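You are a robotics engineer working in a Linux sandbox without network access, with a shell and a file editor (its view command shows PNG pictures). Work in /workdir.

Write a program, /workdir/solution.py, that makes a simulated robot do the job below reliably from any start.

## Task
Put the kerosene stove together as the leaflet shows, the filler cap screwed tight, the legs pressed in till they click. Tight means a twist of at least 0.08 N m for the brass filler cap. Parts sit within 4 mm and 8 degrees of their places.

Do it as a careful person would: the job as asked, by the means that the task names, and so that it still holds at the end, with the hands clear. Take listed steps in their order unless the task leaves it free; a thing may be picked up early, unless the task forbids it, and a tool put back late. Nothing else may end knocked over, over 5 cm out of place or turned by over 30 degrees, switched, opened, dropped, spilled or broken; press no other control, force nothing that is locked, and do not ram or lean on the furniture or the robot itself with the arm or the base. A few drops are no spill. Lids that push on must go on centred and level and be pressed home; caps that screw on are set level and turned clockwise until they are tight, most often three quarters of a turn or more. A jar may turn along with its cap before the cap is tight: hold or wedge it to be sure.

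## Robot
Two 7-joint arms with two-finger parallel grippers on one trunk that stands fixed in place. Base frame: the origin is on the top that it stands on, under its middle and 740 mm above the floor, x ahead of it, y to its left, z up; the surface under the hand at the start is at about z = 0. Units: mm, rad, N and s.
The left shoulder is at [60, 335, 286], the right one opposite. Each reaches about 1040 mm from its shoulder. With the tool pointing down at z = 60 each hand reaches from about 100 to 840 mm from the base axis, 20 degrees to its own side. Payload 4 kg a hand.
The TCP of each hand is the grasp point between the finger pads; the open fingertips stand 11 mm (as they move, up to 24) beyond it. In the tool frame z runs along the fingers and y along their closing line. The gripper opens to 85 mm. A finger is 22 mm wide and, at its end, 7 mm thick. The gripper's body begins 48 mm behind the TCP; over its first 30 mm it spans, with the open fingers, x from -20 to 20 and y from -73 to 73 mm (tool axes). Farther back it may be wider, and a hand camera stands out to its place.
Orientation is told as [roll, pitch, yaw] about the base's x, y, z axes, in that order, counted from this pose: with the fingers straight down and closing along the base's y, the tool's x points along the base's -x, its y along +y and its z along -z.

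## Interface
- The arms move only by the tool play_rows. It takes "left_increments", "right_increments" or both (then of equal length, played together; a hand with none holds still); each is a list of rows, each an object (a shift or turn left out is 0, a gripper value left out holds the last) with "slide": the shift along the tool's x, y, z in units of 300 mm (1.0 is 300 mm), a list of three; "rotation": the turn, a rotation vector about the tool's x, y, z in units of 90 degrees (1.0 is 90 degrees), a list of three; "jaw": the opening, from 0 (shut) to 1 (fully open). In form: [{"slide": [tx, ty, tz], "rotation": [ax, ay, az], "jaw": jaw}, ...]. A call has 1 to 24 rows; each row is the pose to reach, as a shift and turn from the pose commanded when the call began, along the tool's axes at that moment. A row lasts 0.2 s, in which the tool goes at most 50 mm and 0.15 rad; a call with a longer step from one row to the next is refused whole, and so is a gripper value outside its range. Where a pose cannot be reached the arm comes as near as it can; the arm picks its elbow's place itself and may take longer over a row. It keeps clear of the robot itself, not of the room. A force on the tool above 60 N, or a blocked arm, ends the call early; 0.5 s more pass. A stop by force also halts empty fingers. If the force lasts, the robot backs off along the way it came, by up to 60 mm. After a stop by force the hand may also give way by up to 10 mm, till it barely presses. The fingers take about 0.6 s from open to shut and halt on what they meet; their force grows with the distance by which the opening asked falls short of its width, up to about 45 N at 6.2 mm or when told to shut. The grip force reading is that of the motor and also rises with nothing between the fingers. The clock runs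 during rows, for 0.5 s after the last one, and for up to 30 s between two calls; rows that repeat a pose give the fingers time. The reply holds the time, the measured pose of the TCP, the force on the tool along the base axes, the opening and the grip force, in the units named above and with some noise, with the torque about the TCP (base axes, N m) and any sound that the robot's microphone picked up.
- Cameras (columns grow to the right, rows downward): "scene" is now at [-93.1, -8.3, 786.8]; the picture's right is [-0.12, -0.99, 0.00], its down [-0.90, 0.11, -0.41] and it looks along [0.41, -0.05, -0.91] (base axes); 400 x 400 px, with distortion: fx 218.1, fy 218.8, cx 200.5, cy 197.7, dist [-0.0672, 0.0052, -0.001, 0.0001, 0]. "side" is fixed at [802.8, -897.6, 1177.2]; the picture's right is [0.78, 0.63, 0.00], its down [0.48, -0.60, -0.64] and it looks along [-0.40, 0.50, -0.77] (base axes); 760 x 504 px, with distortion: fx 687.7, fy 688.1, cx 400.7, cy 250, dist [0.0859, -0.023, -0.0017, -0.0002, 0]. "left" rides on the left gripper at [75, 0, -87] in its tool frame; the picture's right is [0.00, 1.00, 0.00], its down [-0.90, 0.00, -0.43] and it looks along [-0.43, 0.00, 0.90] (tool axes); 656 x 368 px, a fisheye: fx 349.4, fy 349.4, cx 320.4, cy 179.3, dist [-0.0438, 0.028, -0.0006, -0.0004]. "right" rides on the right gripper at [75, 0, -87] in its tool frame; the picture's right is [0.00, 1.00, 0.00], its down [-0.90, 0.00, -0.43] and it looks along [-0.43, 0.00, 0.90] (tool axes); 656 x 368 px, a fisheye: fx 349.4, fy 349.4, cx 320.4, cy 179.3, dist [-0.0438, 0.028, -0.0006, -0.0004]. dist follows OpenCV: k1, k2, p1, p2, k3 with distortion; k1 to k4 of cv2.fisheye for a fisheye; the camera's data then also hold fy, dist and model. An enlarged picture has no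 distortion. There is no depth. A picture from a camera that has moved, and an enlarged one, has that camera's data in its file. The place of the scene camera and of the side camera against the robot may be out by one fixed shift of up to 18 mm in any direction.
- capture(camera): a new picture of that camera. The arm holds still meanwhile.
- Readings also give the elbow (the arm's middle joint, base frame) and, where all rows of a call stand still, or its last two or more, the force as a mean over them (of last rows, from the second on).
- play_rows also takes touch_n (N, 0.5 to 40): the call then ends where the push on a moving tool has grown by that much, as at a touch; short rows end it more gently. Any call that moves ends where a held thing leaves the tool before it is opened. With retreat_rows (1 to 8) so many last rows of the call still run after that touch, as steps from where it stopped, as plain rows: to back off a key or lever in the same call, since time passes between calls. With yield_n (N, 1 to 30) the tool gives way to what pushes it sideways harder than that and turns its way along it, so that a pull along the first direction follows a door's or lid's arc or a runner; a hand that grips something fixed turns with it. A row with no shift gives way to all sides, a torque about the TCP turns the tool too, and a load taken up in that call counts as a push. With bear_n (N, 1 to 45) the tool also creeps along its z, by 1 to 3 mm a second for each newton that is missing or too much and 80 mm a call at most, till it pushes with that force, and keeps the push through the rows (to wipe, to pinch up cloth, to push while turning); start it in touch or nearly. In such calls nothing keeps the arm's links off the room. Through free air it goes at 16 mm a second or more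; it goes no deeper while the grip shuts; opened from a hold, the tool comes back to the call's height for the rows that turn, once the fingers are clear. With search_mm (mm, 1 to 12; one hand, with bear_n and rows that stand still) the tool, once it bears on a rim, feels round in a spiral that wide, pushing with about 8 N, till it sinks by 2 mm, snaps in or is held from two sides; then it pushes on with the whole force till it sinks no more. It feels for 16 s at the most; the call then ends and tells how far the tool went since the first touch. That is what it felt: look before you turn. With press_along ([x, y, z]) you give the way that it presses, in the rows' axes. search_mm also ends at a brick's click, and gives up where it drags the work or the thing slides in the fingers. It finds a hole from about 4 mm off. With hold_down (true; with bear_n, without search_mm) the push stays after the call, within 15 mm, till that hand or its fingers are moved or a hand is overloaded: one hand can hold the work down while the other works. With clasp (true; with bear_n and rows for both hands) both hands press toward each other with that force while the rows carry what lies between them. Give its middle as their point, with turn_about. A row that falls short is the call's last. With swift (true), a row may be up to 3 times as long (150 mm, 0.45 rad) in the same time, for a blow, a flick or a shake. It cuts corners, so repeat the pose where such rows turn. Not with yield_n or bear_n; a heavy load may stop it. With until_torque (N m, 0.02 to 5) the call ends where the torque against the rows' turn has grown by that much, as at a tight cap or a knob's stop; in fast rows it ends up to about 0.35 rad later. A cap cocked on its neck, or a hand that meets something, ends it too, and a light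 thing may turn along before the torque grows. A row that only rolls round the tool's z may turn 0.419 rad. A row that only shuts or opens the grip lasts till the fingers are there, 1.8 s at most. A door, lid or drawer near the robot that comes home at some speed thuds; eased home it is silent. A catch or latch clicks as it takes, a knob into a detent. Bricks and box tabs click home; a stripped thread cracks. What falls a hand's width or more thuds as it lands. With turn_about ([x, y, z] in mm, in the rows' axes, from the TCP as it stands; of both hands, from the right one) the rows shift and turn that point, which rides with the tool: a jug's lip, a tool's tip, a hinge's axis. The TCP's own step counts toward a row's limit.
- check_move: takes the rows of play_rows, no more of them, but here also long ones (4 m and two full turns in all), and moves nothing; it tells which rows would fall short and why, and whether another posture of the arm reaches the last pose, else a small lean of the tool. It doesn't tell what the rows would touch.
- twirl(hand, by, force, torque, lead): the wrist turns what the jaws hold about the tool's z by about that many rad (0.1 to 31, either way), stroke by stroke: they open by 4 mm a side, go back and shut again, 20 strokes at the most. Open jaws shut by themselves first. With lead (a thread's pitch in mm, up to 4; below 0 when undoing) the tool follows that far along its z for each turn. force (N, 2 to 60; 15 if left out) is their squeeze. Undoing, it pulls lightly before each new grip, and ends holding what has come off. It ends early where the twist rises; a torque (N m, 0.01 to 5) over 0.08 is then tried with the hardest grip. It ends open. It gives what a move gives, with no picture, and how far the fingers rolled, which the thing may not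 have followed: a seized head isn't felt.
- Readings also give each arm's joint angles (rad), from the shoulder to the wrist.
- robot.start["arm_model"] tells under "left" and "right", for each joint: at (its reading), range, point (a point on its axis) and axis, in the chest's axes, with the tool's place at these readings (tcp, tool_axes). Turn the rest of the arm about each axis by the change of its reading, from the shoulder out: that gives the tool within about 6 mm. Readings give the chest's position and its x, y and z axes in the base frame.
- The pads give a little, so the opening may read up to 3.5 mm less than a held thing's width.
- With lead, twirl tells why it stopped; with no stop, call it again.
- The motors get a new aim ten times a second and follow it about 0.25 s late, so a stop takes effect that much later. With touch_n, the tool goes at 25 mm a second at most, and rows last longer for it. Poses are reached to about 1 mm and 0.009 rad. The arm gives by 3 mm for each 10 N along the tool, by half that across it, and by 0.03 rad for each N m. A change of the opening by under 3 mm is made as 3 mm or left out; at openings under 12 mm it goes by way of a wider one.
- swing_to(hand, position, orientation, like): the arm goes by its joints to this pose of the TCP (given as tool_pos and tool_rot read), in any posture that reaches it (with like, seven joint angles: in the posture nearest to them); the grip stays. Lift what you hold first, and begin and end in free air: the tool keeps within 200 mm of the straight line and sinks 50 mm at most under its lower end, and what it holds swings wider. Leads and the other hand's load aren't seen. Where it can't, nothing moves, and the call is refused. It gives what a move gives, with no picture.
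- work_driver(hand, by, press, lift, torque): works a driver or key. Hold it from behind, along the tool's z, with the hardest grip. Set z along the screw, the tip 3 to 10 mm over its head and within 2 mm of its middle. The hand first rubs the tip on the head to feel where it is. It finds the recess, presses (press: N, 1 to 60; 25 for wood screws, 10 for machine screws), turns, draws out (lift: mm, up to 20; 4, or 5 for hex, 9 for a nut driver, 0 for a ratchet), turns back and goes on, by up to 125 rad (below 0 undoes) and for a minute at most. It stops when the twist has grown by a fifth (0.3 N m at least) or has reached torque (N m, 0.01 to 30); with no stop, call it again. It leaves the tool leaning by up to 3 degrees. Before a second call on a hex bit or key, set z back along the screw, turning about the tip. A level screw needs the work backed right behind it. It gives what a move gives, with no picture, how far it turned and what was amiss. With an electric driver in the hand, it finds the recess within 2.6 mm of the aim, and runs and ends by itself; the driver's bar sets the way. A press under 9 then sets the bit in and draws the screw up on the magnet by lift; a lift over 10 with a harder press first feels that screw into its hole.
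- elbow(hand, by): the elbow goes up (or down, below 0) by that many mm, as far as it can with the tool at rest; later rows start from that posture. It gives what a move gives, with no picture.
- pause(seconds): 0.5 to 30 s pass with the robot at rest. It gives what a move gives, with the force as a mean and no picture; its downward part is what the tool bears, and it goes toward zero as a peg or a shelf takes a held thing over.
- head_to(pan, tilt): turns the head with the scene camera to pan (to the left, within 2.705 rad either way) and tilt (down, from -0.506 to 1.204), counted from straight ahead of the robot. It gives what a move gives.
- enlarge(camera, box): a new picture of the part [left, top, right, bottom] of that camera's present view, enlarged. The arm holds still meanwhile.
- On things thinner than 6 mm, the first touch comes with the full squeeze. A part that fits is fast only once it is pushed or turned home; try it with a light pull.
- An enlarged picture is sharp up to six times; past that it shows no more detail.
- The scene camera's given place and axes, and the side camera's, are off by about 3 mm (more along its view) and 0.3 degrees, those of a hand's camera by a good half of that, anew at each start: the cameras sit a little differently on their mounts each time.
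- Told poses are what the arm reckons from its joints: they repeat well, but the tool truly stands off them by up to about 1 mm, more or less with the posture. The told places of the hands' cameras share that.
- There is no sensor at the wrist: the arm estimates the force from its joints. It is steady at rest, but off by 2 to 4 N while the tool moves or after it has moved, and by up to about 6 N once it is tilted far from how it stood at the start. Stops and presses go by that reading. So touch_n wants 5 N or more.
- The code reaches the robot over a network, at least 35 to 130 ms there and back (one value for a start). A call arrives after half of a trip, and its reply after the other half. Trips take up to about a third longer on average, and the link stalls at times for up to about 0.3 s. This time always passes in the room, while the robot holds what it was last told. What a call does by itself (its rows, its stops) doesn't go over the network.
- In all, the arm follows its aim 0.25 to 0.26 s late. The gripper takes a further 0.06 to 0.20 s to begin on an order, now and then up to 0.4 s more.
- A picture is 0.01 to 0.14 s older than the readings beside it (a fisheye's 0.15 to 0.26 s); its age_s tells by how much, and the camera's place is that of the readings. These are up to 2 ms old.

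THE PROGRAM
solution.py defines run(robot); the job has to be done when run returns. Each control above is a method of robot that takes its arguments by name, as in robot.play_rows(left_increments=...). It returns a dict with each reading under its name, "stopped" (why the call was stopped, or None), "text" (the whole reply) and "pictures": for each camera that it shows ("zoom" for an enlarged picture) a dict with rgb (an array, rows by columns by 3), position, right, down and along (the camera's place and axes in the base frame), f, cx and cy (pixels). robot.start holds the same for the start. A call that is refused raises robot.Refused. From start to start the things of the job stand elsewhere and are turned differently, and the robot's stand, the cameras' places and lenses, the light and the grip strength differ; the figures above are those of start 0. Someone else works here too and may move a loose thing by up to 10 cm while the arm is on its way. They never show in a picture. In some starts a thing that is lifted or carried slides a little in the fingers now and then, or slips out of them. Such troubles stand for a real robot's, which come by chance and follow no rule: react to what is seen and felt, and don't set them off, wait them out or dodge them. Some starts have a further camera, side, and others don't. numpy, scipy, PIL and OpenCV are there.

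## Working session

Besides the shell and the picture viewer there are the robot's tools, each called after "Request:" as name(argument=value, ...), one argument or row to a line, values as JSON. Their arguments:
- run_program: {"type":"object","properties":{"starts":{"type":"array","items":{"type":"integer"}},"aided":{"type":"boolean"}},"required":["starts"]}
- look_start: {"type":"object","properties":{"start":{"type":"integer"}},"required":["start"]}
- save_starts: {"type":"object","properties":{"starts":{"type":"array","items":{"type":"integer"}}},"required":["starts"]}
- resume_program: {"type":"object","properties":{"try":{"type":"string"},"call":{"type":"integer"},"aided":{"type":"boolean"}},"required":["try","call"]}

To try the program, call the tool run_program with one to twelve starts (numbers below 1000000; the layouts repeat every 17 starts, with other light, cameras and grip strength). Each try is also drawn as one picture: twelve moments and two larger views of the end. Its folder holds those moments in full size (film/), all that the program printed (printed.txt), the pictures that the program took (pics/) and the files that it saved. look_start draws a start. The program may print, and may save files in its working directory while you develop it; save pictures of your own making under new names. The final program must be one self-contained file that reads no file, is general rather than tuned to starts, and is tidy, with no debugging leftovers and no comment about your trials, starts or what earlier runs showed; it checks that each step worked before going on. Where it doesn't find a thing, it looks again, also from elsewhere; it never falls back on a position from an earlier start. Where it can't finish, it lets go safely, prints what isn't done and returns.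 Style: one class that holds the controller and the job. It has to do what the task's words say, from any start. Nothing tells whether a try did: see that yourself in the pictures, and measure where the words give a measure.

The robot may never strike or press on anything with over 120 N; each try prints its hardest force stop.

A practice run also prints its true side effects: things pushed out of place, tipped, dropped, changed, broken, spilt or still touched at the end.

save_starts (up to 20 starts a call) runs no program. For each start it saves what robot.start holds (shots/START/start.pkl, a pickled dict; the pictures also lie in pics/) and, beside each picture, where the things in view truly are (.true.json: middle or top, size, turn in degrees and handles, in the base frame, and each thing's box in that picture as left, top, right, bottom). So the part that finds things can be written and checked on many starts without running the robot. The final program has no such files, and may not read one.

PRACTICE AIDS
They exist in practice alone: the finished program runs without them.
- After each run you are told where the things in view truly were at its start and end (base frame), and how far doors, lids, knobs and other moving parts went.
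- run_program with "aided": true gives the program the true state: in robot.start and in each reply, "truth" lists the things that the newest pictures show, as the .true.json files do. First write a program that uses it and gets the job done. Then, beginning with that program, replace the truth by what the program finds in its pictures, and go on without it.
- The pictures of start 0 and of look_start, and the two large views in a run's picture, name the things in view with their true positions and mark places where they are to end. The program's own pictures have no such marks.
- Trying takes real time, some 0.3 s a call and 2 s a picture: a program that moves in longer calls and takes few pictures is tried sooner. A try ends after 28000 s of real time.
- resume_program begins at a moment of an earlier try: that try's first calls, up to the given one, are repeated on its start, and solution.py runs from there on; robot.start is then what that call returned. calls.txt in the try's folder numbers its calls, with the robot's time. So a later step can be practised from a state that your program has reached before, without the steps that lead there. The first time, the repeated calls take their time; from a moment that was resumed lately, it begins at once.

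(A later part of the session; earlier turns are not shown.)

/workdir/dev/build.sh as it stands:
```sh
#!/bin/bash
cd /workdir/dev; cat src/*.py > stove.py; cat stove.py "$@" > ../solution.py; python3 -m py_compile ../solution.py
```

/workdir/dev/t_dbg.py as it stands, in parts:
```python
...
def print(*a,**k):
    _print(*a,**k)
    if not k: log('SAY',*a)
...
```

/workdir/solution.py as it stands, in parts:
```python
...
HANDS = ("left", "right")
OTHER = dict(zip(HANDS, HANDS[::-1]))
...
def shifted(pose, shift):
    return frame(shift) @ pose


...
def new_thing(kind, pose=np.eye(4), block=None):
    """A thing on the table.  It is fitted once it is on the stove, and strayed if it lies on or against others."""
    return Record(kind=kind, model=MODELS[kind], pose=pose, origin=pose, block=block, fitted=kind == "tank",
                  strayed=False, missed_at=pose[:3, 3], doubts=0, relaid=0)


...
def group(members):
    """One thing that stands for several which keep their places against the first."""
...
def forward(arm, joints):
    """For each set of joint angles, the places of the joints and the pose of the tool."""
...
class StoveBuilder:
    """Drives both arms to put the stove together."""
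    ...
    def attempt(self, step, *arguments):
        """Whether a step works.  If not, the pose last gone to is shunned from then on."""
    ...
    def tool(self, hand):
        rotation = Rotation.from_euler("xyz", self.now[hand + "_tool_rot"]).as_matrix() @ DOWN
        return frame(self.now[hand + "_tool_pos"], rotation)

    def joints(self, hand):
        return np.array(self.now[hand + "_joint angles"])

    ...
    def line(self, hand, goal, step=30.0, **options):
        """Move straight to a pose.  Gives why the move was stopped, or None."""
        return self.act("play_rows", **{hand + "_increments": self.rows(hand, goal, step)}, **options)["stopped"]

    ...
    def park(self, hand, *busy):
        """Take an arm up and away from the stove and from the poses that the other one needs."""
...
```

```bash
cd /workdir/dev; sed -n 245,350p src/f_parts.py; sed -n 160,205p src/e_class.py
```

```text
    def see_in_hand(self, hand, view):
        """Whether a view shows the held part, which may have slid or swung in the fingers.  Notes its place."""
        part, tool = self.held[hand], self.tool(hand)
        x, y, z = tool[:3, :3].T
        tips, taken = carried(tool, (0, 0, finger_reach(part.grip.width) - 7)), tool @ part.as_taken

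        def sight(pose, slide, swing, rock, cost):
            seen = Record(model=part.model, pose=pose, favoured=y @ pose[:3, :3])
            shifts, arm = freedom_of([1.4 * x, 1.8 * y, 1.4 * z, slide * Z]), middle(seen) - tips
            turns = [np.append(np.cross(axis, arm), axis) for axis in (swing * y, rock * np.cross(y, Z))]
            support = fit([view], seen, self.standing(), np.vstack([shifts, *turns]))
            return Record(pose=seen.pose, merit=support - cost - 0.1 * (gap(surface(seen), self.standing()) < -2))

        sights = [sight(shifted(taken, aside * x), 1.6, 0.015, 0.012, 0.07 * (aside != 0)) for aside in (0, -3, 3)]
        if part.in_hand is not part.as_taken:
            sights.append(sight(part.pose, 1.6, 0.015, 0.012, 0.03))
        if all(seen.merit < 0.45 for seen in sights):
            farthest = min(carried(taken, part.model.skin)[:, 2].max() - tips[2] + 7, 45)
            sights += [sight(twisted(shifted(taken, -slid * Z), np.append(0 * y, swung * y), tips),
                             4.5, 0.14, 0.03 + slid / 400, 0.12 + 0.2 * abs(swung))
                       for slid in np.arange(3, farthest + 4, 8) for swung in (0.0, -0.25, 0.25, -0.5, 0.5)]
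        best = max(sights, key=lambda seen: seen.merit)
        if best.merit > SURE:
            part.pose, part.in_hand = best.pose, inverse(tool) @ best.pose
        return best.merit > SURE

    def shift_stove(self, view, bases, shift, *others):
        """Fit some parts of the stove to a view, and note the whole as moved on the table.  Gives their own move."""
        tilts = [0.04 * X, 0.04 * Y] if bases[0].kind == "ring" else []
        for size in (1, 3):
            seen = group(bases)
            freedom = freedom_of([size * shift * X, size * shift * Y, 1.5 * Z], [size * shift * 0.004 * Z, *tilts])
            if fit([view], seen, [*self.standing(*bases), *others], freedom) > 0.3:
                change, pivot = seen.pose @ inverse(bases[0].pose), middle(seen)
                twist = np.append(carried(change, pivot) - pivot, Rotation.from_matrix(change[:3, :3]).as_rotvec())
                for thing in self.stove():
                    thing.pose = twisted(thing.pose, twist * (1, 1, 0, 0, 0, 1), pivot)
                return change
        return self.doubt(bases[0])

    def aim(self, hand, bases, entry):
        """Look at the held part and at the things that take it.  Gives their move since they were last seen."""
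        part = self.held[hand]
        mouth = carried(entry, sole(part.model))
        view = self.view(hand, np.vstack([self.around(part, 15), *(mouth + 35 * way for way in (X, -X, Y, -Y))]))
        if not self.see_in_hand(hand, view):
            raise RuntimeError(f"the {part.kind} does not sit in the hand as it did")
        return self.shift_stove(view, bases, 4, part)

    def hover(self, hand, pose, tolerance=2.0):
        """Move the held part straight to a pose."""
        part = self.held[hand]
        self.reach(hand, pose @ inverse(part.in_hand), tolerance, part.in_hand[:3, 3])

    def as_held(self, hand, targets, costs=0.0):
        """The target, and its turn, at which the held part can best be put as it now sits in the fingers."""
        part = self.held[hand]
        grip = Record(tool=inverse(part.in_hand), width=part.grip.width, spare=part.grip.spare)
        hold = self.hold(hand, part, targets, grip, self.joints(hand), costs)
        if not hold:
            raise RuntimeError(f"the {part.kind} cannot be put there as it is held")
        return hold.pose

    def insert(self, hand, bases, seat, depth):
        """Lower the held part into a seat that it enters so many mm higher.

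        After a miss it aims anew: a little farther or nearer, which is what the camera judges worst, or to a side.
        """
        part, place = self.held[hand], inverse(self.tank.pose) @ shifted(seat, depth * Z)
        goes_in = self.enters_pocket if part.kind == "rest" else self.enters
        for farther, aside in zip((0, 0, 1, -1, 0, 0, 0, 2, -2, 3, -3), (0, 0, 0, 0, 1.2, -1.2, 0, 0, 0, 0, 0)):
            entry = self.tank.pose @ place
            self.travel(hand, self.outlook(hand, entry) @ inverse(part.in_hand))
            expected, ahead = part.pose, self.ahead(hand, self.tool(hand))
            entry = shifted(self.aim(hand, bases, entry) @ entry, farther * ahead + aside * np.cross(Z, ahead))
            if not is_at(part, expected, 4.0):
                place = inverse(self.tank.pose) @ shifted(self.as_held(hand, [shifted(entry, -depth * Z)]), depth * Z)
                continue
            self.hover(hand, shifted(entry, Z * max(8, part.pose[2, 3] - entry[2, 3])))
            self.hover(hand, shifted(entry, 3 * Z), 0.5)
            if goes_in(hand, entry, depth):
                return
            self.line(hand, shifted(self.tool(hand), Z * max(entry[2, 3] + 16 - part.pose[2, 3], 10)), 10.0)
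        part.doubts += 1
        raise RuntimeError(f"the {part.kind} does not go in")

    def enters(self, hand, entry, depth):
        """Whether the held part goes so many mm down from where it enters its seat, if need be after feeling for it."""
        first = min(depth, 8)
        if self.sink(hand, shifted(entry, -first * Z), (7, 8)) > first / 2:
            self.feel(hand)
        entered = self.held[hand].pose[2, 3] < entry[2, 3] - first / 2
        return entered and self.sink(hand, shifted(entry, -depth * Z), (7, 10)) < max(4, depth - 11)

    def enters_pocket(self, hand, entry, depth):
        """Whether the held pot rest goes into its pocket.  Under one that misses, the ring tips with little force."""
        return all(self.sink(hand, shifted(entry, -share * depth * Z), touches) < slack
                   and self.tilt(hand, *self.of_kind("ring"), entry) < most * DEG
                   for share, touches, slack, most in ((0.5, (7, 8), 2, 2), (1, (7, 10), 4, 4)))

    def tilt(self, hand, ring, entry):
        """The angle by which the ring is seen to have tipped under a pot rest."""
        view, outward = self.view(hand, self.around(ring, 0)), unit((entry[:3, 3] - middle(ring)) * (1, 1, 0))
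        hinge, axis = ring.pose[:3, 3] + 40 * outward, np.cross(Z, outward)
        sights = [Record(model=ring.model, pose=twisted(ring.pose, np.append(0 * Z, angle * axis), hinge))
                  for angle in (0.0, 0.06, 0.12, 0.2)]
            cost[self.from_walls(forward(self.arms[hand], joints)[0]) < 15] = np.inf
        return (joints[cost.argmin()], cost.min()) if np.isfinite(cost).any() else (None, np.inf)

    def sweep(self, first, last):
        """The postures that a swing goes through."""
        return np.linspace(first, last, int(np.abs(last - first) @ (25, 25, 15, 20, 12, 12, 6)) + 2)

    def detours(self, hand, here, start, goal):
        """Rows of postures to go by: none, one out in the open, two with the arm drawn in, or those it came by."""
        shoulder = self.arms[hand].points[1]
        first, halfway, last = (np.arctan2(*(place - shoulder)[1::-1]) for place in (start, (start + goal) / 2, goal))

        def stop(radius, bearing, yaw):
            return self.posture(hand, tool_pose(shoulder + polar(radius, bearing, 90), yaw), here)[0]

        yield []
        for bearing in (halfway, 0):
            for yaw in (np.pi, np.pi / 2, -np.pi / 2):
                yield [stop(400, bearing, yaw)]
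        yield [stop(150, bearing, bearing + np.pi) for bearing in (first, last)]
        for count in range(1, min(len(self.trail[hand]), 4) + 1):
            yield self.trail[hand][::-1][:count]

    def route(self, hand, here, goal, other_arm):
        """A free way from a posture to a tool pose: how far to rise first, and the postures to swing through."""
        start, at_start = forward(self.arms[hand], here)[1][0], self.room(hand, here, other_arm)
        for detour in self.detours(hand, here, start[:3, 3], goal[:3, 3]):
            close = []
            for height in np.arange(min(start[2, 3], goal[2, 3]), 420, 30):
                rise, above = max(0, height - start[2, 3]), shifted(goal, Z * max(0, height - goal[2, 3]))
                stops = [here if rise < 1 else self.posture(hand, shifted(start, rise * Z), here)[0], *detour]
                for pose in (above, goal):
                    stops.append(None if stops[-1] is None else self.posture(hand, pose, stops[-1])[0])
                if any(stop is None for stop in stops) or np.abs(stops[-1] - stops[-2])[[3, 5, 6]].max() > 1.2:
                    continue
                up, *swings, down = (self.sweep(a, b) for a, b in zip([here, *stops], stops))
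                at_goal = np.maximum(self.room(hand, stops[-1], other_arm), (-np.inf, 4))
                at_ends = self.room(hand, np.vstack([up, down]), other_arm)
                if any(at_ends < np.minimum(np.minimum(at_start, at_goal) - 1, 4)):
                    break
                free = self.room(hand, np.vstack(swings), other_arm, self.floor())
                if free[0] > 1 and all(free > np.minimum(at_ends - 1.5, 14)):
                    close.append((free[0], rise, swings))
                    if free[0] > 14:
                        break
            if close:
```

```bash
cd /workdir/dev; cp ../solution.py final_064.py; rm -rf src_064; cp -r src src_064; cat > t_tuck.py <<'E'


def run(robot):
    np.set_printoptions(precision=2, suppress=True)
    if "scene" not in robot.start["pictures"] or "left" not in robot.start["pictures"]:
        for c in ("scene", "left", "right"):
            robot.start["pictures"][c] = robot.capture(camera=c)["pictures"][c]
    b = StoveBuilder(robot)
    b.lost = [group([new_thing("leaflet")])]
    for hand in HANDS:
        b.line(hand, shifted(b.tool(hand), Z * max(0, 370 - b.tool(hand)[2, 3])))
    b.lost = []
    b.floor = lambda: 300.0
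    for hand, sign in (("right", 1), ("left", -1)):
        b.park(OTHER[hand])
        goal = forward(b.arms[hand], sign * np.array([2.49, 0, 0, 0, 0, 0, -2.1]) + np.array([0, -0.06, 0, 1.77, 0, 1.5, 0]))[1][0]
        print(hand, "goal", goal[:3, 3])
        print("went", b.attempt(b.travel, hand, goal), b.joints(hand), np.array(b.trail[hand]))
        b.trail[hand] = []
        print("parked", b.attempt(b.park, hand), b.joints(hand), np.array(b.trail[hand]))
E
./build.sh t_tuck.py; head -5 ../runs/063_start143/calls.txt
```

```text
1 1.0 s play_rows
2 2.0 s play_rows
3 3.0 s play_rows
4 4.5 s play_rows
5 6.9 s swing_to
```

Request:
resume_program(
  try="063_start143",
  call=1,
)

```text
start 143: the program ran to its end; ended at 55 s after 19 calls; force stops 0; side effects: none; picture: runs/064_start143/film.png
truly, at the start (base frame, mm): stiff wick middle [352.0, 198.0, 33.0], turned -92.0 degrees; stiff wick middle [392.0, 197.0, 33.0], turned -92.0 degrees; stiff wick middle [351.0, 158.0, 33.0], turned -92.0 degrees; stiff wick middle [391.0, 157.0, 33.0], turned -92.0 degrees; stiff wick middle [349.0, 118.0, 33.0], turned -92.0 degrees; stiff wick middle [389.0, 117.0, 33.0], turned -92.0 degrees; narrow flame tube middle [524.0, 45.0, 40.0], turned 115.0 degrees; brass flame spreader middle [212.0, 415.0, 13.0], turned 4.0 degrees; wide flame tube middle [524.0, 216.0, 44.0], turned 144.0 degrees; stove top ring middle [377.0, -278.0, 8.0], turned -90.0 degrees; iron pot rest middle [130.0, -139.0, 15.0], turned 108.0 degrees; iron pot rest middle [306.0, -504.0, 15.0], turned 9.0 degrees; iron pot rest middle [225.0, -414.0, 15.0], turned 156.0 degrees; brass filler cap middle [93.0, 85.0, 9.0], turned -23.0 degrees; stove leg middle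 [161.0, -229.0, 74.0], turned -57.0 degrees; stove leg middle [186.0, -266.0, 74.0], turned -57.0 degrees
truly, at the end (base frame, mm): stiff wick middle [352.0, 198.0, 33.0], turned -92.0 degrees; stiff wick middle [392.0, 197.0, 33.0], turned -92.0 degrees; stiff wick middle [351.0, 158.0, 33.0], turned -92.0 degrees; stiff wick middle [391.0, 157.0, 33.0], turned -92.0 degrees; stiff wick middle [349.0, 118.0, 33.0], turned -92.0 degrees; stiff wick middle [389.0, 117.0, 33.0], turned -92.0 degrees; narrow flame tube middle [524.0, 45.0, 40.0], turned 115.0 degrees; brass flame spreader middle [212.0, 415.0, 13.0], turned 4.0 degrees; wide flame tube middle [524.0, 216.0, 44.0], turned 144.0 degrees; stove top ring middle [377.0, -278.0, 8.0], turned -90.0 degrees; iron pot rest middle [130.0, -139.0, 15.0], turned 108.0 degrees; iron pot rest middle [306.0, -504.0, 15.0], turned 9.0 degrees; iron pot rest middle [225.0, -414.0, 15.0], turned 156.0 degrees; brass filler cap middle [93.0, 85.0, 9.0], turned -23.0 degrees; stove leg middle [161.0, -229.0, 74.0], turned -57.0 degrees; stove leg middle [186.0, -266.0, 74.0], turned -57.0 degrees
right goal [-151.26 -170.6   353.4 ]
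went True [ 2.33 -0.06 -0.15  1.77 -0.01  1.5  -2.08] [[-0.72  0.61 -1.54  1.38  0.62  1.71  2.42]
 [ 0.07 -0.4  -0.    1.93 -0.    1.61  0.04]
 [ 2.5  -0.41  0.    1.94  0.    1.61 -0.02]
 [ 2.49 -0.06 -0.    1.77  0.    1.5  -2.1 ]]
parked True [ 0.48 -0.13 -0.02  1.71 -0.01  1.56 -2.06] [[ 2.33 -0.06 -0.15  1.77 -0.01  1.5  -2.08]
 [ 2.5  -0.41 -0.    1.94 -0.    1.61 -0.02]
 [ 0.48 -0.41 -0.    1.94 -0.    1.61  0.04]
 [ 0.5  -0.14 -0.    1.71 -0.    1.56 -2.07]]
left goal [-149.73  491.46  353.45]
the left hand has no free way
went False [0.52 0.05 0.02 1.53 0.   1.55 2.63] [[ 0.37  0.39 -0.31  1.19  0.12  1.58  2.48]
 [ 0.51  0.05 -0.    1.53  0.    1.55  2.64]]
parked True [0.52 0.05 0.02 1.53 0.   1.55 2.63] [[ 0.52  0.05  0.02  1.53  0.    1.55  2.63]
 [ 0.51  0.05 -0.    1.53  0.    1.55  2.64]]
```

```bash
cd /workdir/dev; ./build.sh; cmp ../solution.py final_064.py && md5sum ../solution.py; tail -5 ../solution.py
```

```text
fede9877c75e46cb53a96c7144097f1f  ../solution.py
        print("Not done: " + ", ".join(left) if left else "The stove is together.")


def run(robot):
    StoveBuilder(robot).run()
```

Request:
run_program(
  starts=[151,152,153,154,155,156],
)

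```text
start 151: the program ran to its end; ended at 1391 s after 791 calls; force stops 0; side effects: none; picture: runs/065_start151/film.png
truly, at the start (base frame, mm): stiff wick middle [203.0, 285.0, 33.0], turned -124.0 degrees; stiff wick middle [236.0, 263.0, 33.0], turned -124.0 degrees; stiff wick middle [181.0, 252.0, 33.0], turned -124.0 degrees; stiff wick middle [214.0, 230.0, 33.0], turned -124.0 degrees; stiff wick middle [159.0, 219.0, 33.0], turned -124.0 degrees; stiff wick middle [192.0, 197.0, 33.0], turned -124.0 degrees; narrow flame tube middle [316.0, 305.0, 40.0], turned -118.0 degrees; brass flame spreader middle [271.0, 415.0, 13.0], turned -5.0 degrees; wide flame tube middle [480.0, 295.0, 44.0], turned 127.0 degrees; stove top ring middle [377.0, -207.0, 8.0], turned -90.0 degrees; iron pot rest middle [175.0, -407.0, 15.0], turned 19.0 degrees; iron pot rest middle [334.0, -419.0, 15.0], turned -72.0 degrees; iron pot rest middle [245.0, -390.0, 15.0], turned 180.0 degrees; brass filler cap middle [306.0, 488.0, 9.0], turned 125.0 degrees; stove leg middle [144.0, -58.0, 74.0], turned -53.0 degrees; stove leg middle [172.0, -94.0, 74.0], turned -53.0 degrees
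truly, at the end (base frame, mm): stiff wick middle [321.0, 12.0, 79.0], turned -150.0 degrees; stiff wick middle [262.0, 12.0, 79.0], turned -135.0 degrees; stiff wick middle [291.0, -5.0, 79.0], turned -150.0 degrees; stiff wick middle [291.0, 62.0, 79.0], turned -135.0 degrees; stiff wick middle [262.0, 46.0, 79.0], turned -135.0 degrees; stiff wick middle [321.0, 46.0, 79.0], turned -150.0 degrees; narrow flame tube middle [291.0, 28.0, 119.0], turned -133.0 degrees; brass flame spreader middle [291.0, 28.0, 165.0], turned -19.0 degrees; wide flame tube middle [291.0, 28.0, 123.0], turned 68.0 degrees; stove top ring middle [291.0, 29.0, 184.0], turned -90.0 degrees; iron pot rest middle [230.0, 28.0, 197.0], turned -180.0 degrees; iron pot rest middle [322.0, -24.0, 197.0], turned -60.0 degrees; iron pot rest middle [321.0, 81.0, 197.0], turned 60.0 degrees; brass filler cap middle [205.0, 28.0, 59.0], turned 37.0 degrees; stove leg middle [254.0, 93.0, 120.0], turned 93.0 degrees; stove leg middle [366.0, 28.0, 120.0], turned 15.0 degrees
the rest does not go in
The stove is together.

start 152: the program ran to its end; ended at 1158 s after 642 calls; force stops 0; side effects: none; picture: runs/065_start152/film.png
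truly, at the start (base frame, mm): stiff wick middle [230.0, 282.0, 33.0], turned -87.0 degrees; stiff wick middle [270.0, 285.0, 33.0], turned -87.0 degrees; stiff wick middle [232.0, 242.0, 33.0], turned -87.0 degrees; stiff wick middle [272.0, 245.0, 33.0], turned -87.0 degrees; stiff wick middle [234.0, 202.0, 33.0], turned -87.0 degrees; stiff wick middle [274.0, 205.0, 33.0], turned -87.0 degrees; narrow flame tube middle [519.0, 123.0, 40.0], turned -114.0 degrees; brass flame spreader middle [393.0, 425.0, 13.0], turned 81.0 degrees; wide flame tube middle [473.0, 310.0, 44.0], turned 27.0 degrees; stove top ring middle [412.0, -242.0, 8.0], turned -90.0 degrees; iron pot rest middle [168.0, -260.0, 15.0], turned -73.0 degrees; iron pot rest middle [281.0, -447.0, 15.0], turned -94.0 degrees; iron pot rest middle [251.0, -365.0, 15.0], turned 28.0 degrees; brass filler cap middle [294.0, 399.0, 9.0], turned 21.0 degrees; stove leg middle [145.0, -134.0, 74.0], turned -106.0 degrees; stove leg middle [133.0, -177.0, 74.0], turned -106.0 degrees
truly, at the end (base frame, mm): stiff wick middle [357.0, -24.0, 79.0], turned -121.0 degrees; stiff wick middle [327.0, -41.0, 79.0], turned -105.0 degrees; stiff wick middle [298.0, -23.0, 79.0], turned -105.0 degrees; stiff wick middle [298.0, 11.0, 79.0], turned -105.0 degrees; stiff wick middle [328.0, 27.0, 79.0], turned -105.0 degrees; stiff wick middle [356.0, 10.0, 79.0], turned -105.0 degrees; narrow flame tube middle [327.0, -7.0, 119.0], turned -114.0 degrees; brass flame spreader middle [327.0, -8.0, 165.0], turned 21.0 degrees; wide flame tube middle [327.0, -8.0, 123.0], turned -18.0 degrees; stove top ring middle [327.0, -7.0, 184.0], turned -91.0 degrees; iron pot rest middle [359.0, 44.0, 197.0], turned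 59.0 degrees; iron pot rest middle [357.0, -60.0, 197.0], turned -61.0 degrees; iron pot rest middle [266.0, -5.0, 197.0], turned 179.0 degrees; brass filler cap middle [241.0, -6.0, 59.0], turned -123.0 degrees; stove leg middle [402.0, -7.0, 120.0], turned -30.0 degrees; stove leg middle [290.0, 58.0, 120.0], turned -45.0 degrees
the cap is not where it was
The stove is together.

start 153: the program ran to its end; ended at 1232 s after 654 calls; force stops 0; side effects: none; picture: runs/065_start153/film.png
truly, at the start (base frame, mm): stiff wick middle [148.0, 173.0, 33.0], turned -91.0 degrees; stiff wick middle [188.0, 172.0, 33.0], turned -91.0 degrees; stiff wick middle [148.0, 133.0, 33.0], turned -91.0 degrees; stiff wick middle [188.0, 132.0, 33.0], turned -91.0 degrees; stiff wick middle [147.0, 93.0, 33.0], turned -91.0 degrees; stiff wick middle [187.0, 92.0, 33.0], turned -91.0 degrees; narrow flame tube middle [399.0, 149.0, 40.0], turned -95.0 degrees; brass flame spreader middle [428.0, 350.0, 13.0], turned 141.0 degrees; wide flame tube middle [505.0, 225.0, 44.0], turned 105.0 degrees; stove top ring middle [374.0, -316.0, 8.0], turned -90.0 degrees; iron pot rest middle [271.0, -462.0, 15.0], turned -62.0 degrees; iron pot rest middle [159.0, -487.0, 15.0], turned 105.0 degrees; iron pot rest middle [250.0, -524.0, 15.0], turned -170.0 degrees; brass filler cap middle [275.0, 365.0, 9.0], turned -80.0 degrees; stove leg middle [148.0, -157.0, 74.0], turned -117.0 degrees; stove leg middle [128.0, -197.0, 74.0], turned -117.0 degrees
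truly, at the end (base frame, mm): stiff wick middle [322.0, -59.0, 79.0], turned -120.0 degrees; stiff wick middle [292.0, -77.0, 79.0], turned -120.0 degrees; stiff wick middle [262.0, -60.0, 79.0], turned -120.0 degrees; stiff wick middle [292.0, -8.0, 79.0], turned -105.0 degrees; stiff wick middle [263.0, -25.0, 79.0], turned -120.0 degrees; stiff wick middle [321.0, -26.0, 79.0], turned -120.0 degrees; narrow flame tube middle [292.0, -43.0, 119.0], turned -98.0 degrees; brass flame spreader middle [292.0, -43.0, 165.0], turned 80.0 degrees; wide flame tube middle [293.0, -43.0, 123.0], turned 58.0 degrees; stove top ring middle [292.0, -43.0, 184.0], turned -90.0 degrees; iron pot rest middle [322.0, 10.0, 197.0], turned 60.0 degrees; iron pot rest middle [232.0, -42.0, 197.0], turned -180.0 degrees; iron pot rest middle [323.0, -94.0, 197.0], turned -60.0 degrees; brass filler cap middle [206.0, -43.0, 59.0], turned 28.0 degrees; stove leg middle [367.0, -43.0, 120.0], turned -168.0 degrees; stove leg middle [255.0, 22.0, 120.0], turned -43.0 degrees
the spreader is not where it was
The stove is together.

start 154: the program ran to its end; ended at 1236 s after 675 calls; force stops 0; side effects: none; picture: runs/065_start154/film.png
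truly, at the start (base frame, mm): stiff wick middle [143.0, 64.0, 33.0], turned -84.0 degrees; stiff wick middle [183.0, 68.0, 33.0], turned -84.0 degrees; stiff wick middle [147.0, 24.0, 33.0], turned -84.0 degrees; stiff wick middle [187.0, 28.0, 33.0], turned -84.0 degrees; narrow flame tube middle [542.0, -4.0, 40.0], turned 2.0 degrees; brass flame spreader middle [266.0, 200.0, 13.0], turned 157.0 degrees; wide flame tube middle [392.0, 159.0, 44.0], turned -120.0 degrees; stove top ring middle [377.0, -348.0, 8.0], turned -90.0 degrees; iron pot rest middle [131.0, -476.0, 15.0], turned -8.0 degrees; iron pot rest middle [195.0, -562.0, 15.0], turned -132.0 degrees; iron pot rest middle [314.0, -585.0, 15.0], turned 49.0 degrees; brass filler cap middle [43.0, 215.0, 9.0], turned 166.0 degrees; stove leg middle [136.0, -270.0, 74.0], turned -56.0 degrees; stove leg middle [161.0, -307.0, 74.0], turned -56.0 degrees; stove leg middle [187.0, -344.0, 74.0], turned -56.0 degrees; stove tank middle [292.0, -113.0, 45.0], turned -90.0 degrees
truly, at the end (base frame, mm): stiff wick middle [321.0, -130.0, 79.0], turned -124.0 degrees; stiff wick middle [291.0, -147.0, 79.0], turned -126.0 degrees; stiff wick middle [262.0, -129.0, 79.0], turned -124.0 degrees; stiff wick middle [263.0, -95.0, 79.0], turned -100.0 degrees; stiff wick middle [292.0, -79.0, 79.0], turned -120.0 degrees; stiff wick middle [321.0, -96.0, 79.0], turned -106.0 degrees; narrow flame tube middle [292.0, -113.0, 119.0], turned -29.0 degrees; brass flame spreader middle [292.0, -113.0, 165.0], turned 126.0 degrees; wide flame tube middle [292.0, -113.0, 123.0], turned 15.0 degrees; stove top ring middle [292.0, -113.0, 184.0], turned -90.0 degrees; iron pot rest middle [323.0, -61.0, 197.0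], turned 60.0 degrees; iron pot rest middle [231.0, -113.0, 197.0], turned -180.0 degrees; iron pot rest middle [322.0, -166.0, 197.0], turned -60.0 degrees; brass filler cap middle [205.0, -112.0, 59.0], turned -127.0 degrees; stove leg middle [366.0, -113.0, 120.0], turned -90.0 degrees; stove leg middle [254.0, -48.0, 120.0], turned -4.0 degrees
The stove is together.

start 155: the program ran to its end; ended at 1327 s after 716 calls; force stops 0; side effects: none; picture: runs/065_start155/film.png
truly, at the start (base frame, mm): stiff wick middle [320.0, 251.0, 33.0], turned -83.0 degrees; stiff wick middle [360.0, 256.0, 33.0], turned -83.0 degrees; stiff wick middle [325.0, 211.0, 33.0], turned -83.0 degrees; stiff wick middle [365.0, 216.0, 33.0], turned -83.0 degrees; stiff wick middle [330.0, 172.0, 33.0], turned -83.0 degrees; stiff wick middle [370.0, 177.0, 33.0], turned -83.0 degrees; narrow flame tube middle [266.0, 348.0, 40.0], turned -166.0 degrees; brass flame spreader middle [175.0, 388.0, 13.0], turned 143.0 degrees; wide flame tube middle [458.0, 368.0, 44.0], turned 161.0 degrees; stove top ring middle [377.0, -207.0, 8.0], turned -90.0 degrees; iron pot rest middle [224.0, -316.0, 15.0], turned -159.0 degrees; iron pot rest middle [149.0, -265.0, 15.0], turned -101.0 degrees; iron pot rest middle [158.0, -401.0, 15.0], turned 33.0 degrees; brass filler cap middle [127.0, 139.0, 9.0], turned 156.0 degrees; stove leg middle [134.0, -128.0, 74.0], turned -113.0 degrees; stove leg middle [116.0, -169.0, 74.0], turned -113.0 degrees
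truly, at the end (base frame, mm): stiff wick middle [292.0, -6.0, 79.0], turned -89.0 degrees; stiff wick middle [321.0, 11.0, 79.0], turned -92.0 degrees; stiff wick middle [263.0, 46.0, 79.0], turned -90.0 degrees; stiff wick middle [263.0, 11.0, 79.0], turned -91.0 degrees; stiff wick middle [321.0, 45.0, 79.0], turned -90.0 degrees; stiff wick middle [292.0, 63.0, 79.0], turned -74.0 degrees; narrow flame tube middle [292.0, 27.0, 119.0], turned 179.0 degrees; brass flame spreader middle [292.0, 26.0, 165.0], turned -117.0 degrees; wide flame tube middle [292.0, 27.0, 123.0], turned 87.0 degrees; stove top ring middle [292.0, 28.0, 184.0], turned -90.0 degrees; iron pot rest middle [232.0, 27.0, 197.0], turned -180.0 degrees; iron pot rest middle [322.0, 80.0, 197.0], turned 61.0 degrees; iron pot rest middle [323.0, -25.0, 197.0], turned -60.0 degrees; brass filler cap middle [206.0, 28.0, 59.0], turned 101.0 degrees; stove leg middle [367.0, 28.0, 120.0], turned 34.0 degrees; stove leg middle [254.0, 93.0, 120.0], turned -45.0 degrees
the spreader slipped out of the right hand
the right hand was stopped: stopped in row 2 (right hand): the held thing left the tool; the commanded pose is now the measured one
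the spreader slipped out of the right hand
the rest slipped out of the left hand
The stove is together.

start 156: the program ran to its end; ended at 1206 s after 657 calls; force stops 0; side effects: none; picture: runs/065_start156/film.png
truly, at the start (base frame, mm): stiff wick middle [256.0, -245.0, 33.0], turned -20.0 degrees; stiff wick middle [269.0, -208.0, 33.0], turned -20.0 degrees; stiff wick middle [293.0, -259.0, 33.0], turned -20.0 degrees; stiff wick middle [307.0, -221.0, 33.0], turned -20.0 degrees; stiff wick middle [331.0, -273.0, 33.0], turned -20.0 degrees; stiff wick middle [344.0, -235.0, 33.0], turned -20.0 degrees; narrow flame tube middle [34.0, 165.0, 40.0], turned 87.0 degrees; brass flame spreader middle [49.0, -102.0, 13.0], turned 8.0 degrees; wide flame tube middle [190.0, 1.0, 44.0], turned 101.0 degrees; stove top ring middle [702.0, 23.0, 8.0], turned 0.0 degrees; iron pot rest middle [851.0, -84.0, 15.0], turned 44.0 degrees; iron pot rest middle [756.0, -254.0, 15.0], turned -149.0 degrees; iron pot rest middle [901.0, -263.0, 15.0], turned -52.0 degrees; brass filler cap middle [331.0, 147.0, 9.0], turned 111.0 degrees; stove leg middle [578.0, -205.0, 74.0], turned -28.0 degrees; stove leg middle [618.0, -226.0, 74.0], turned -28.0 degrees
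truly, at the end (base frame, mm): stiff wick middle [484.0, -33.0, 79.0], turned 15.0 degrees; stiff wick middle [450.0, -92.0, 79.0], turned -1.0 degrees; stiff wick middle [501.0, -63.0, 79.0], turned 0.0 degrees; stiff wick middle [433.0, -63.0, 79.0], turned -1.0 degrees; stiff wick middle [484.0, -93.0, 79.0], turned 0.0 degrees; stiff wick middle [450.0, -33.0, 79.0], turned 0.0 degrees; narrow flame tube middle [468.0, -63.0, 119.0], turned 29.0 degrees; brass flame spreader middle [468.0, -63.0, 165.0], turned 53.0 degrees; wide flame tube middle [467.0, -64.0, 123.0], turned 133.0 degrees; stove top ring middle [467.0, -63.0, 184.0], turned -1.0 degrees; iron pot rest middle [466.0, -124.0, 197.0], turned -91.0 degrees; iron pot rest middle [415.0, -32.0, 197.0], turned 149.0 degrees; iron pot rest middle [520.0, -33.0, 197.0], turned 30.0 degrees; brass filler cap middle [467.0, -149.0, 59.0], turned 81.0 degrees; stove leg middle [467.0, 12.0, 120.0], turned 59.0 degrees; stove leg middle [402.0, -100.0, 120.0], turned 165.0 degrees
The stove is together.
```

Request:
run_program(
  starts=[157,158,159,160,161,162],
)

```text
start 157: the program ran to its end; ended at 1277 s after 699 calls; force stops 0; side effects: none; picture: runs/066_start157/film.png
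truly, at the start (base frame, mm): stiff wick middle [219.0, 353.0, 33.0], turned -76.0 degrees; stiff wick middle [257.0, 363.0, 33.0], turned -76.0 degrees; stiff wick middle [228.0, 314.0, 33.0], turned -76.0 degrees; stiff wick middle [267.0, 324.0, 33.0], turned -76.0 degrees; stiff wick middle [238.0, 276.0, 33.0], turned -76.0 degrees; stiff wick middle [277.0, 285.0, 33.0], turned -76.0 degrees; narrow flame tube middle [325.0, 407.0, 40.0], turned 103.0 degrees; brass flame spreader middle [462.0, 555.0, 13.0], turned 23.0 degrees; wide flame tube middle [460.0, 395.0, 44.0], turned 53.0 degrees; stove top ring middle [377.0, -136.0, 8.0], turned -90.0 degrees; iron pot rest middle [135.0, -15.0, 15.0], turned -173.0 degrees; iron pot rest middle [54.0, -217.0, 15.0], turned 32.0 degrees; iron pot rest middle [165.0, -246.0, 15.0], turned 132.0 degrees; brass filler cap middle [239.0, 463.0, 9.0], turned -159.0 degrees; stove leg middle [252.0, -95.0, 74.0], turned -103.0 degrees; stove leg middle [242.0, -139.0, 74.0], turned -103.0 degrees
truly, at the end (base frame, mm): stiff wick middle [290.0, 64.0, 79.0], turned 15.0 degrees; stiff wick middle [320.0, 82.0, 79.0], turned -104.0 degrees; stiff wick middle [261.0, 115.0, 79.0], turned -90.0 degrees; stiff wick middle [261.0, 82.0, 79.0], turned -90.0 degrees; stiff wick middle [291.0, 132.0, 79.0], turned -93.0 degrees; stiff wick middle [321.0, 116.0, 79.0], turned -90.0 degrees; narrow flame tube middle [291.0, 98.0, 119.0], turned 43.0 degrees; brass flame spreader middle [291.0, 98.0, 165.0], turned -53.0 degrees; wide flame tube middle [290.0, 98.0, 123.0], turned 9.0 degrees; stove top ring middle [291.0, 98.0, 184.0], turned -90.0 degrees; iron pot rest middle [321.0, 151.0, 197.0], turned 61.0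 degrees; iron pot rest middle [322.0, 46.0, 197.0], turned -59.0 degrees; iron pot rest middle [231.0, 98.0, 197.0], turned -179.0 degrees; brass filler cap middle [205.0, 98.0, 59.0], turned 111.0 degrees; stove leg middle [366.0, 99.0, 120.0], turned 30.0 degrees; stove leg middle [253.0, 163.0, 120.0], turned 91.0 degrees
the cap is not where it was
The stove is together.

start 158: the program ran to its end; ended at 1318 s after 703 calls; force stops 0; side effects: none; picture: runs/066_start158/film.png
truly, at the start (base frame, mm): stiff wick middle [241.0, 346.0, 33.0], turned -66.0 degrees; stiff wick middle [278.0, 362.0, 33.0], turned -66.0 degrees; stiff wick middle [257.0, 309.0, 33.0], turned -66.0 degrees; stiff wick middle [293.0, 325.0, 33.0], turned -66.0 degrees; stiff wick middle [273.0, 273.0, 33.0], turned -66.0 degrees; stiff wick middle [309.0, 289.0, 33.0], turned -66.0 degrees; narrow flame tube middle [443.0, 310.0, 40.0], turned 64.0 degrees; brass flame spreader middle [512.0, 500.0, 13.0], turned 110.0 degrees; wide flame tube middle [574.0, 391.0, 44.0], turned 22.0 degrees; stove top ring middle [377.0, -136.0, 8.0], turned -90.0 degrees; iron pot rest middle [338.0, -389.0, 15.0], turned -149.0 degrees; iron pot rest middle [203.0, -238.0, 15.0], turned -95.0 degrees; iron pot rest middle [256.0, -324.0, 15.0], turned 81.0 degrees; brass filler cap middle [115.0, 393.0, 9.0], turned 3.0 degrees; stove leg middle [184.0, -48.0, 74.0], turned -83.0 degrees; stove leg middle [190.0, -93.0, 74.0], turned -83.0 degrees
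truly, at the end (base frame, mm): stiff wick middle [289.0, 65.0, 79.0], turned 148.0 degrees; stiff wick middle [319.0, 81.0, 79.0], turned 179.0 degrees; stiff wick middle [261.0, 117.0, 79.0], turned -77.0 degrees; stiff wick middle [261.0, 83.0, 79.0], turned -76.0 degrees; stiff wick middle [320.0, 116.0, 79.0], turned -77.0 degrees; stiff wick middle [291.0, 133.0, 79.0], turned -76.0 degrees; narrow flame tube middle [290.0, 99.0, 119.0], turned 18.0 degrees; brass flame spreader middle [291.0, 98.0, 165.0], turned 49.0 degrees; wide flame tube middle [291.0, 99.0, 123.0], turned 37.0 degrees; stove top ring middle [290.0, 100.0, 184.0], turned 28.0 degrees; iron pot rest middle [319.0, 47.0, 197.0], turned -62.0 degrees; iron pot rest middle [322.0, 151.0, 197.0], turned 58.0 degrees; iron pot rest middle [230.0, 102.0, 197.0], turned 178.0 degrees; brass filler cap middle [204.0, 101.0, 59.0], turned -115.0 degrees; stove leg middle [365.0, 98.0, 120.0], turned 30.0 degrees; stove leg middle [254.0, 165.0, 120.0], turned 88.0 degrees
the cap is not where it was
the rest slipped out of the right hand
The stove is together.

start 159: the program ran to its end; ended at 1355 s after 712 calls; force stops 0; side effects: none; picture: runs/066_start159/film.png
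truly, at the start (base frame, mm): stiff wick middle [164.0, 323.0, 33.0], turned -125.0 degrees; stiff wick middle [196.0, 300.0, 33.0], turned -125.0 degrees; stiff wick middle [141.0, 291.0, 33.0], turned -125.0 degrees; stiff wick middle [173.0, 268.0, 33.0], turned -125.0 degrees; stiff wick middle [118.0, 258.0, 33.0], turned -125.0 degrees; stiff wick middle [150.0, 235.0, 33.0], turned -125.0 degrees; narrow flame tube middle [384.0, 289.0, 40.0], turned -144.0 degrees; brass flame spreader middle [41.0, 431.0, 13.0], turned -43.0 degrees; wide flame tube middle [363.0, 406.0, 44.0], turned 55.0 degrees; stove top ring middle [341.0, -101.0, 8.0], turned -90.0 degrees; iron pot rest middle [177.0, -323.0, 15.0], turned 141.0 degrees; iron pot rest middle [29.0, -106.0, 15.0], turned -41.0 degrees; iron pot rest middle [121.0, -211.0, 15.0], turned -66.0 degrees; brass filler cap middle [138.0, 520.0, 9.0], turned -96.0 degrees; stove leg middle [146.0, 23.0, 74.0], turned -119.0 degrees; stove leg middle [124.0, -17.0, 74.0], turned -119.0 degrees
truly, at the end (base frame, mm): stiff wick middle [253.0, 101.0, 79.0], turned -60.0 degrees; stiff wick middle [224.0, 151.0, 79.0], turned -105.0 degrees; narrow flame tube middle [253.0, 134.0, 119.0], turned 172.0 degrees; brass flame spreader middle [253.0, 135.0, 165.0], turned 138.0 degrees; wide flame tube middle [252.0, 134.0, 123.0], turned -4.0 degrees; stove top ring middle [253.0, 134.0, 184.0], turned 31.0 degrees; iron pot rest middle [285.0, 83.0, 197.0], turned -59.0 degrees; iron pot rest middle [282.0, 188.0, 197.0], turned 61.0 degrees; iron pot rest middle [193.0, 133.0, 197.0], turned -179.0 degrees; brass filler cap middle [167.0, 134.0, 59.0], turned -179.0 degrees; stove leg middle [328.0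, 135.0, 120.0], turned -165.0 degrees; stove leg middle [215.0, 199.0, 120.0], turned -29.0 degrees; stove leg middle [216.0, 69.0, 120.0], turned 165.0 degrees; leaflet middle [548.0, -158.0, 133.0], turned -101.0 degrees
The stove is together.

start 160: the program ran to its end; ended at 1268 s after 665 calls; force stops 0; side effects: none; picture: runs/066_start160/film.png
truly, at the start (base frame, mm): stiff wick middle [352.0, 198.0, 33.0], turned -92.0 degrees; stiff wick middle [392.0, 197.0, 33.0], turned -92.0 degrees; stiff wick middle [351.0, 158.0, 33.0], turned -92.0 degrees; stiff wick middle [391.0, 157.0, 33.0], turned -92.0 degrees; stiff wick middle [349.0, 118.0, 33.0], turned -92.0 degrees; stiff wick middle [389.0, 117.0, 33.0], turned -92.0 degrees; narrow flame tube middle [524.0, 45.0, 40.0], turned 115.0 degrees; brass flame spreader middle [212.0, 415.0, 13.0], turned 4.0 degrees; wide flame tube middle [524.0, 216.0, 44.0], turned 144.0 degrees; stove top ring middle [377.0, -278.0, 8.0], turned -90.0 degrees; iron pot rest middle [130.0, -139.0, 15.0], turned 108.0 degrees; iron pot rest middle [306.0, -504.0, 15.0], turned 9.0 degrees; iron pot rest middle [225.0, -414.0, 15.0], turned 156.0 degrees; brass filler cap middle [93.0, 85.0, 9.0], turned -23.0 degrees; stove leg middle [161.0, -229.0, 74.0], turned -57.0 degrees; stove leg middle [186.0, -266.0, 74.0], turned -57.0 degrees
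truly, at the end (base frame, mm): stiff wick middle [293.0, -76.0, 79.0], turned -135.0 degrees; stiff wick middle [322.0, -60.0, 79.0], turned -120.0 degrees; stiff wick middle [263.0, -26.0, 79.0], turned -120.0 degrees; stiff wick middle [263.0, -60.0, 79.0], turned -120.0 degrees; stiff wick middle [322.0, -25.0, 79.0], turned -105.0 degrees; stiff wick middle [293.0, -9.0, 79.0], turned -120.0 degrees; narrow flame tube middle [294.0, -43.0, 119.0], turned 85.0 degrees; brass flame spreader middle [294.0, -43.0, 165.0], turned 94.0 degrees; wide flame tube middle [293.0, -44.0, 123.0], turned 99.0 degrees; stove top ring middle [293.0, -43.0, 184.0], turned -89.0 degrees; iron pot rest middle [322.0, 11.0, 197.0], turned 61.0 degrees; iron pot rest middle [324.0, -94.0, 197.0], turned -59.0 degrees; iron pot rest middle [232.0, -43.0, 197.0], turned -179.0 degrees; brass filler cap middle [207.0, -43.0, 59.0], turned -49.0 degrees; stove leg middle [368.0, -43.0, 120.0], turned 12.0 degrees; stove leg middle [256.0, 22.0, 120.0], turned 75.0 degrees
the ring is not where it was
The stove is together.

start 161: the program crashed; ended at 0 s after 0 calls; force stops 0; side effects: none; picture: runs/066_start161/film.png
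truly, at the start (base frame, mm): stiff wick middle [103.0, 250.0, 33.0], turned -74.0 degrees; stiff wick middle [142.0, 261.0, 33.0], turned -74.0 degrees; stiff wick middle [114.0, 212.0, 33.0], turned -74.0 degrees; stiff wick middle [153.0, 223.0, 33.0], turned -74.0 degrees; stiff wick middle [125.0, 174.0, 33.0], turned -74.0 degrees; stiff wick middle [164.0, 185.0, 33.0], turned -74.0 degrees; narrow flame tube middle [413.0, 212.0, 40.0], turned 69.0 degrees; brass flame spreader middle [248.0, 500.0, 13.0], turned 113.0 degrees; wide flame tube middle [402.0, 384.0, 44.0], turned -47.0 degrees; stove top ring middle [377.0, -207.0, 8.0], turned -90.0 degrees; iron pot rest middle [227.0, -326.0, 15.0], turned 128.0 degrees; iron pot rest middle [386.0, -450.0, 15.0], turned -13.0 degrees; iron pot rest middle [295.0, -440.0, 15.0], turned 16.0 degrees; brass filler cap middle [179.0, 398.0, 9.0], turned -131.0 degrees; stove leg middle [216.0, -149.0, 74.0], turned -107.0 degrees; stove leg middle [203.0, -192.0, 74.0], turned -107.0 degrees
truly, at the end (base frame, mm): stiff wick middle [103.0, 250.0, 33.0], turned -74.0 degrees; stiff wick middle [142.0, 261.0, 33.0], turned -74.0 degrees; stiff wick middle [114.0, 212.0, 33.0], turned -74.0 degrees; stiff wick middle [153.0, 223.0, 33.0], turned -74.0 degrees; stiff wick middle [125.0, 174.0, 33.0], turned -74.0 degrees; stiff wick middle [164.0, 185.0, 33.0], turned -74.0 degrees; narrow flame tube middle [413.0, 212.0, 40.0], turned 69.0 degrees; brass flame spreader middle [248.0, 500.0, 13.0], turned 113.0 degrees; wide flame tube middle [402.0, 384.0, 44.0], turned -47.0 degrees; stove top ring middle [377.0, -207.0, 8.0], turned -90.0 degrees; iron pot rest middle [227.0, -326.0, 15.0], turned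 128.0 degrees; iron pot rest middle [386.0, -450.0, 15.0], turned -13.0 degrees; iron pot rest middle [295.0, -440.0, 15.0], turned 16.0 degrees; brass filler cap middle [179.0, 398.0, 9.0], turned -131.0 degrees; stove leg middle [216.0, -149.0, 74.0], turned -107.0 degrees; stove leg middle [203.0, -192.0, 74.0], turned -107.0 degrees
Traceback (most recent call last):
  File "solution.py", line 2289, in run
    StoveBuilder(robot).run()
    ~~~~~~~~~~~~^^^^^^^
  File "solution.py", line 1110, in __init__
    self.table = table_outline(self.now["pictures"]["scene"])
                 ~~~~~~~~~~~~~^^^^^^^^^^^^^^^^^^^^^^^^^^^^^^^
  File "solution.py", line 730, in table_outline
    slopes = cv2.undistortPoints(pixels, lens, picture.get("dist"))[:, 0]
             ~~~~~~~~~~~~~~~~~~~^^^^^^^^^^^^^^^^^^^^^^^^^^^^^^^^^^^
cv2.error: OpenCV(4.12.0) /io/opencv/modules/calib3d/src/undistort.dispatch.cpp:347: error: (-215:Assertion failed) CV_IS_MAT(_src) && CV_IS_MAT(_dst) && (_src->rows == 1 || _src->cols == 1) && (_dst->rows == 1 || _dst->cols == 1) && _src->cols + _src->rows - 1 == _dst->rows + _dst->cols - 1 && (CV_MAT_TYPE(_src->type) == CV_32FC2 || CV_MAT_TYPE(_src->type) == CV_64FC2) && (CV_MAT_TYPE(_dst->type) == CV_32FC2 || CV_MAT_TYPE(_dst->type) == CV_64FC2) in function 'cvUndistortPointsInternal'

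start 162: the program ran to its end; ended at 1209 s after 670 calls; force stops 0; side effects: none; picture: runs/066_start162/film.png
truly, at the start (base frame, mm): stiff wick middle [280.0, 306.0, 33.0], turned -110.0 degrees; stiff wick middle [317.0, 292.0, 33.0], turned -110.0 degrees; stiff wick middle [266.0, 269.0, 33.0], turned -110.0 degrees; stiff wick middle [303.0, 255.0, 33.0], turned -110.0 degrees; stiff wick middle [252.0, 231.0, 33.0], turned -110.0 degrees; stiff wick middle [289.0, 217.0, 33.0], turned -110.0 degrees; narrow flame tube middle [318.0, 422.0, 40.0], turned 163.0 degrees; brass flame spreader middle [451.0, 390.0, 13.0], turned 71.0 degrees; wide flame tube middle [533.0, 204.0, 44.0], turned -140.0 degrees; stove top ring middle [377.0, -207.0, 8.0], turned -90.0 degrees; iron pot rest middle [155.0, -222.0, 15.0], turned 145.0 degrees; iron pot rest middle [145.0, -86.0, 15.0], turned 112.0 degrees; iron pot rest middle [228.0, -440.0, 15.0], turned -134.0 degrees; brass filler cap middle [140.0, 359.0, 9.0], turned -18.0 degrees; stove leg middle [235.0, -143.0, 74.0], turned -89.0 degrees; stove leg middle [235.0, -188.0, 74.0], turned -89.0 degrees
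truly, at the end (base frame, mm): stiff wick middle [320.0, 11.0, 79.0], turned -136.0 degrees; stiff wick middle [290.0, -6.0, 79.0], turned -120.0 degrees; stiff wick middle [260.0, 11.0, 79.0], turned -116.0 degrees; stiff wick middle [261.0, 45.0, 79.0], turned -121.0 degrees; stiff wick middle [291.0, 62.0, 79.0], turned -121.0 degrees; stiff wick middle [320.0, 45.0, 79.0], turned -121.0 degrees; narrow flame tube middle [291.0, 27.0, 119.0], turned 88.0 degrees; brass flame spreader middle [291.0, 27.0, 165.0], turned 11.0 degrees; wide flame tube middle [291.0, 27.0, 123.0], turned 175.0 degrees; stove top ring middle [291.0, 28.0, 184.0], turned -91.0 degrees; iron pot rest middle [231.0, 29.0, 197.0], turned 179.0 degrees; iron pot rest middle [322.0, 80.0, 197.0], turned 59.0 degrees; iron pot rest middle [320.0, -25.0, 197.0], turned -60.0 degrees; brass filler cap middle [204.0, 29.0, 59.0], turned -30.0 degrees; stove leg middle [365.0, 28.0, 120.0], turned 30.0 degrees; stove leg middle [253.0, 93.0, 120.0], turned 75.0 degrees
The stove is together.
```

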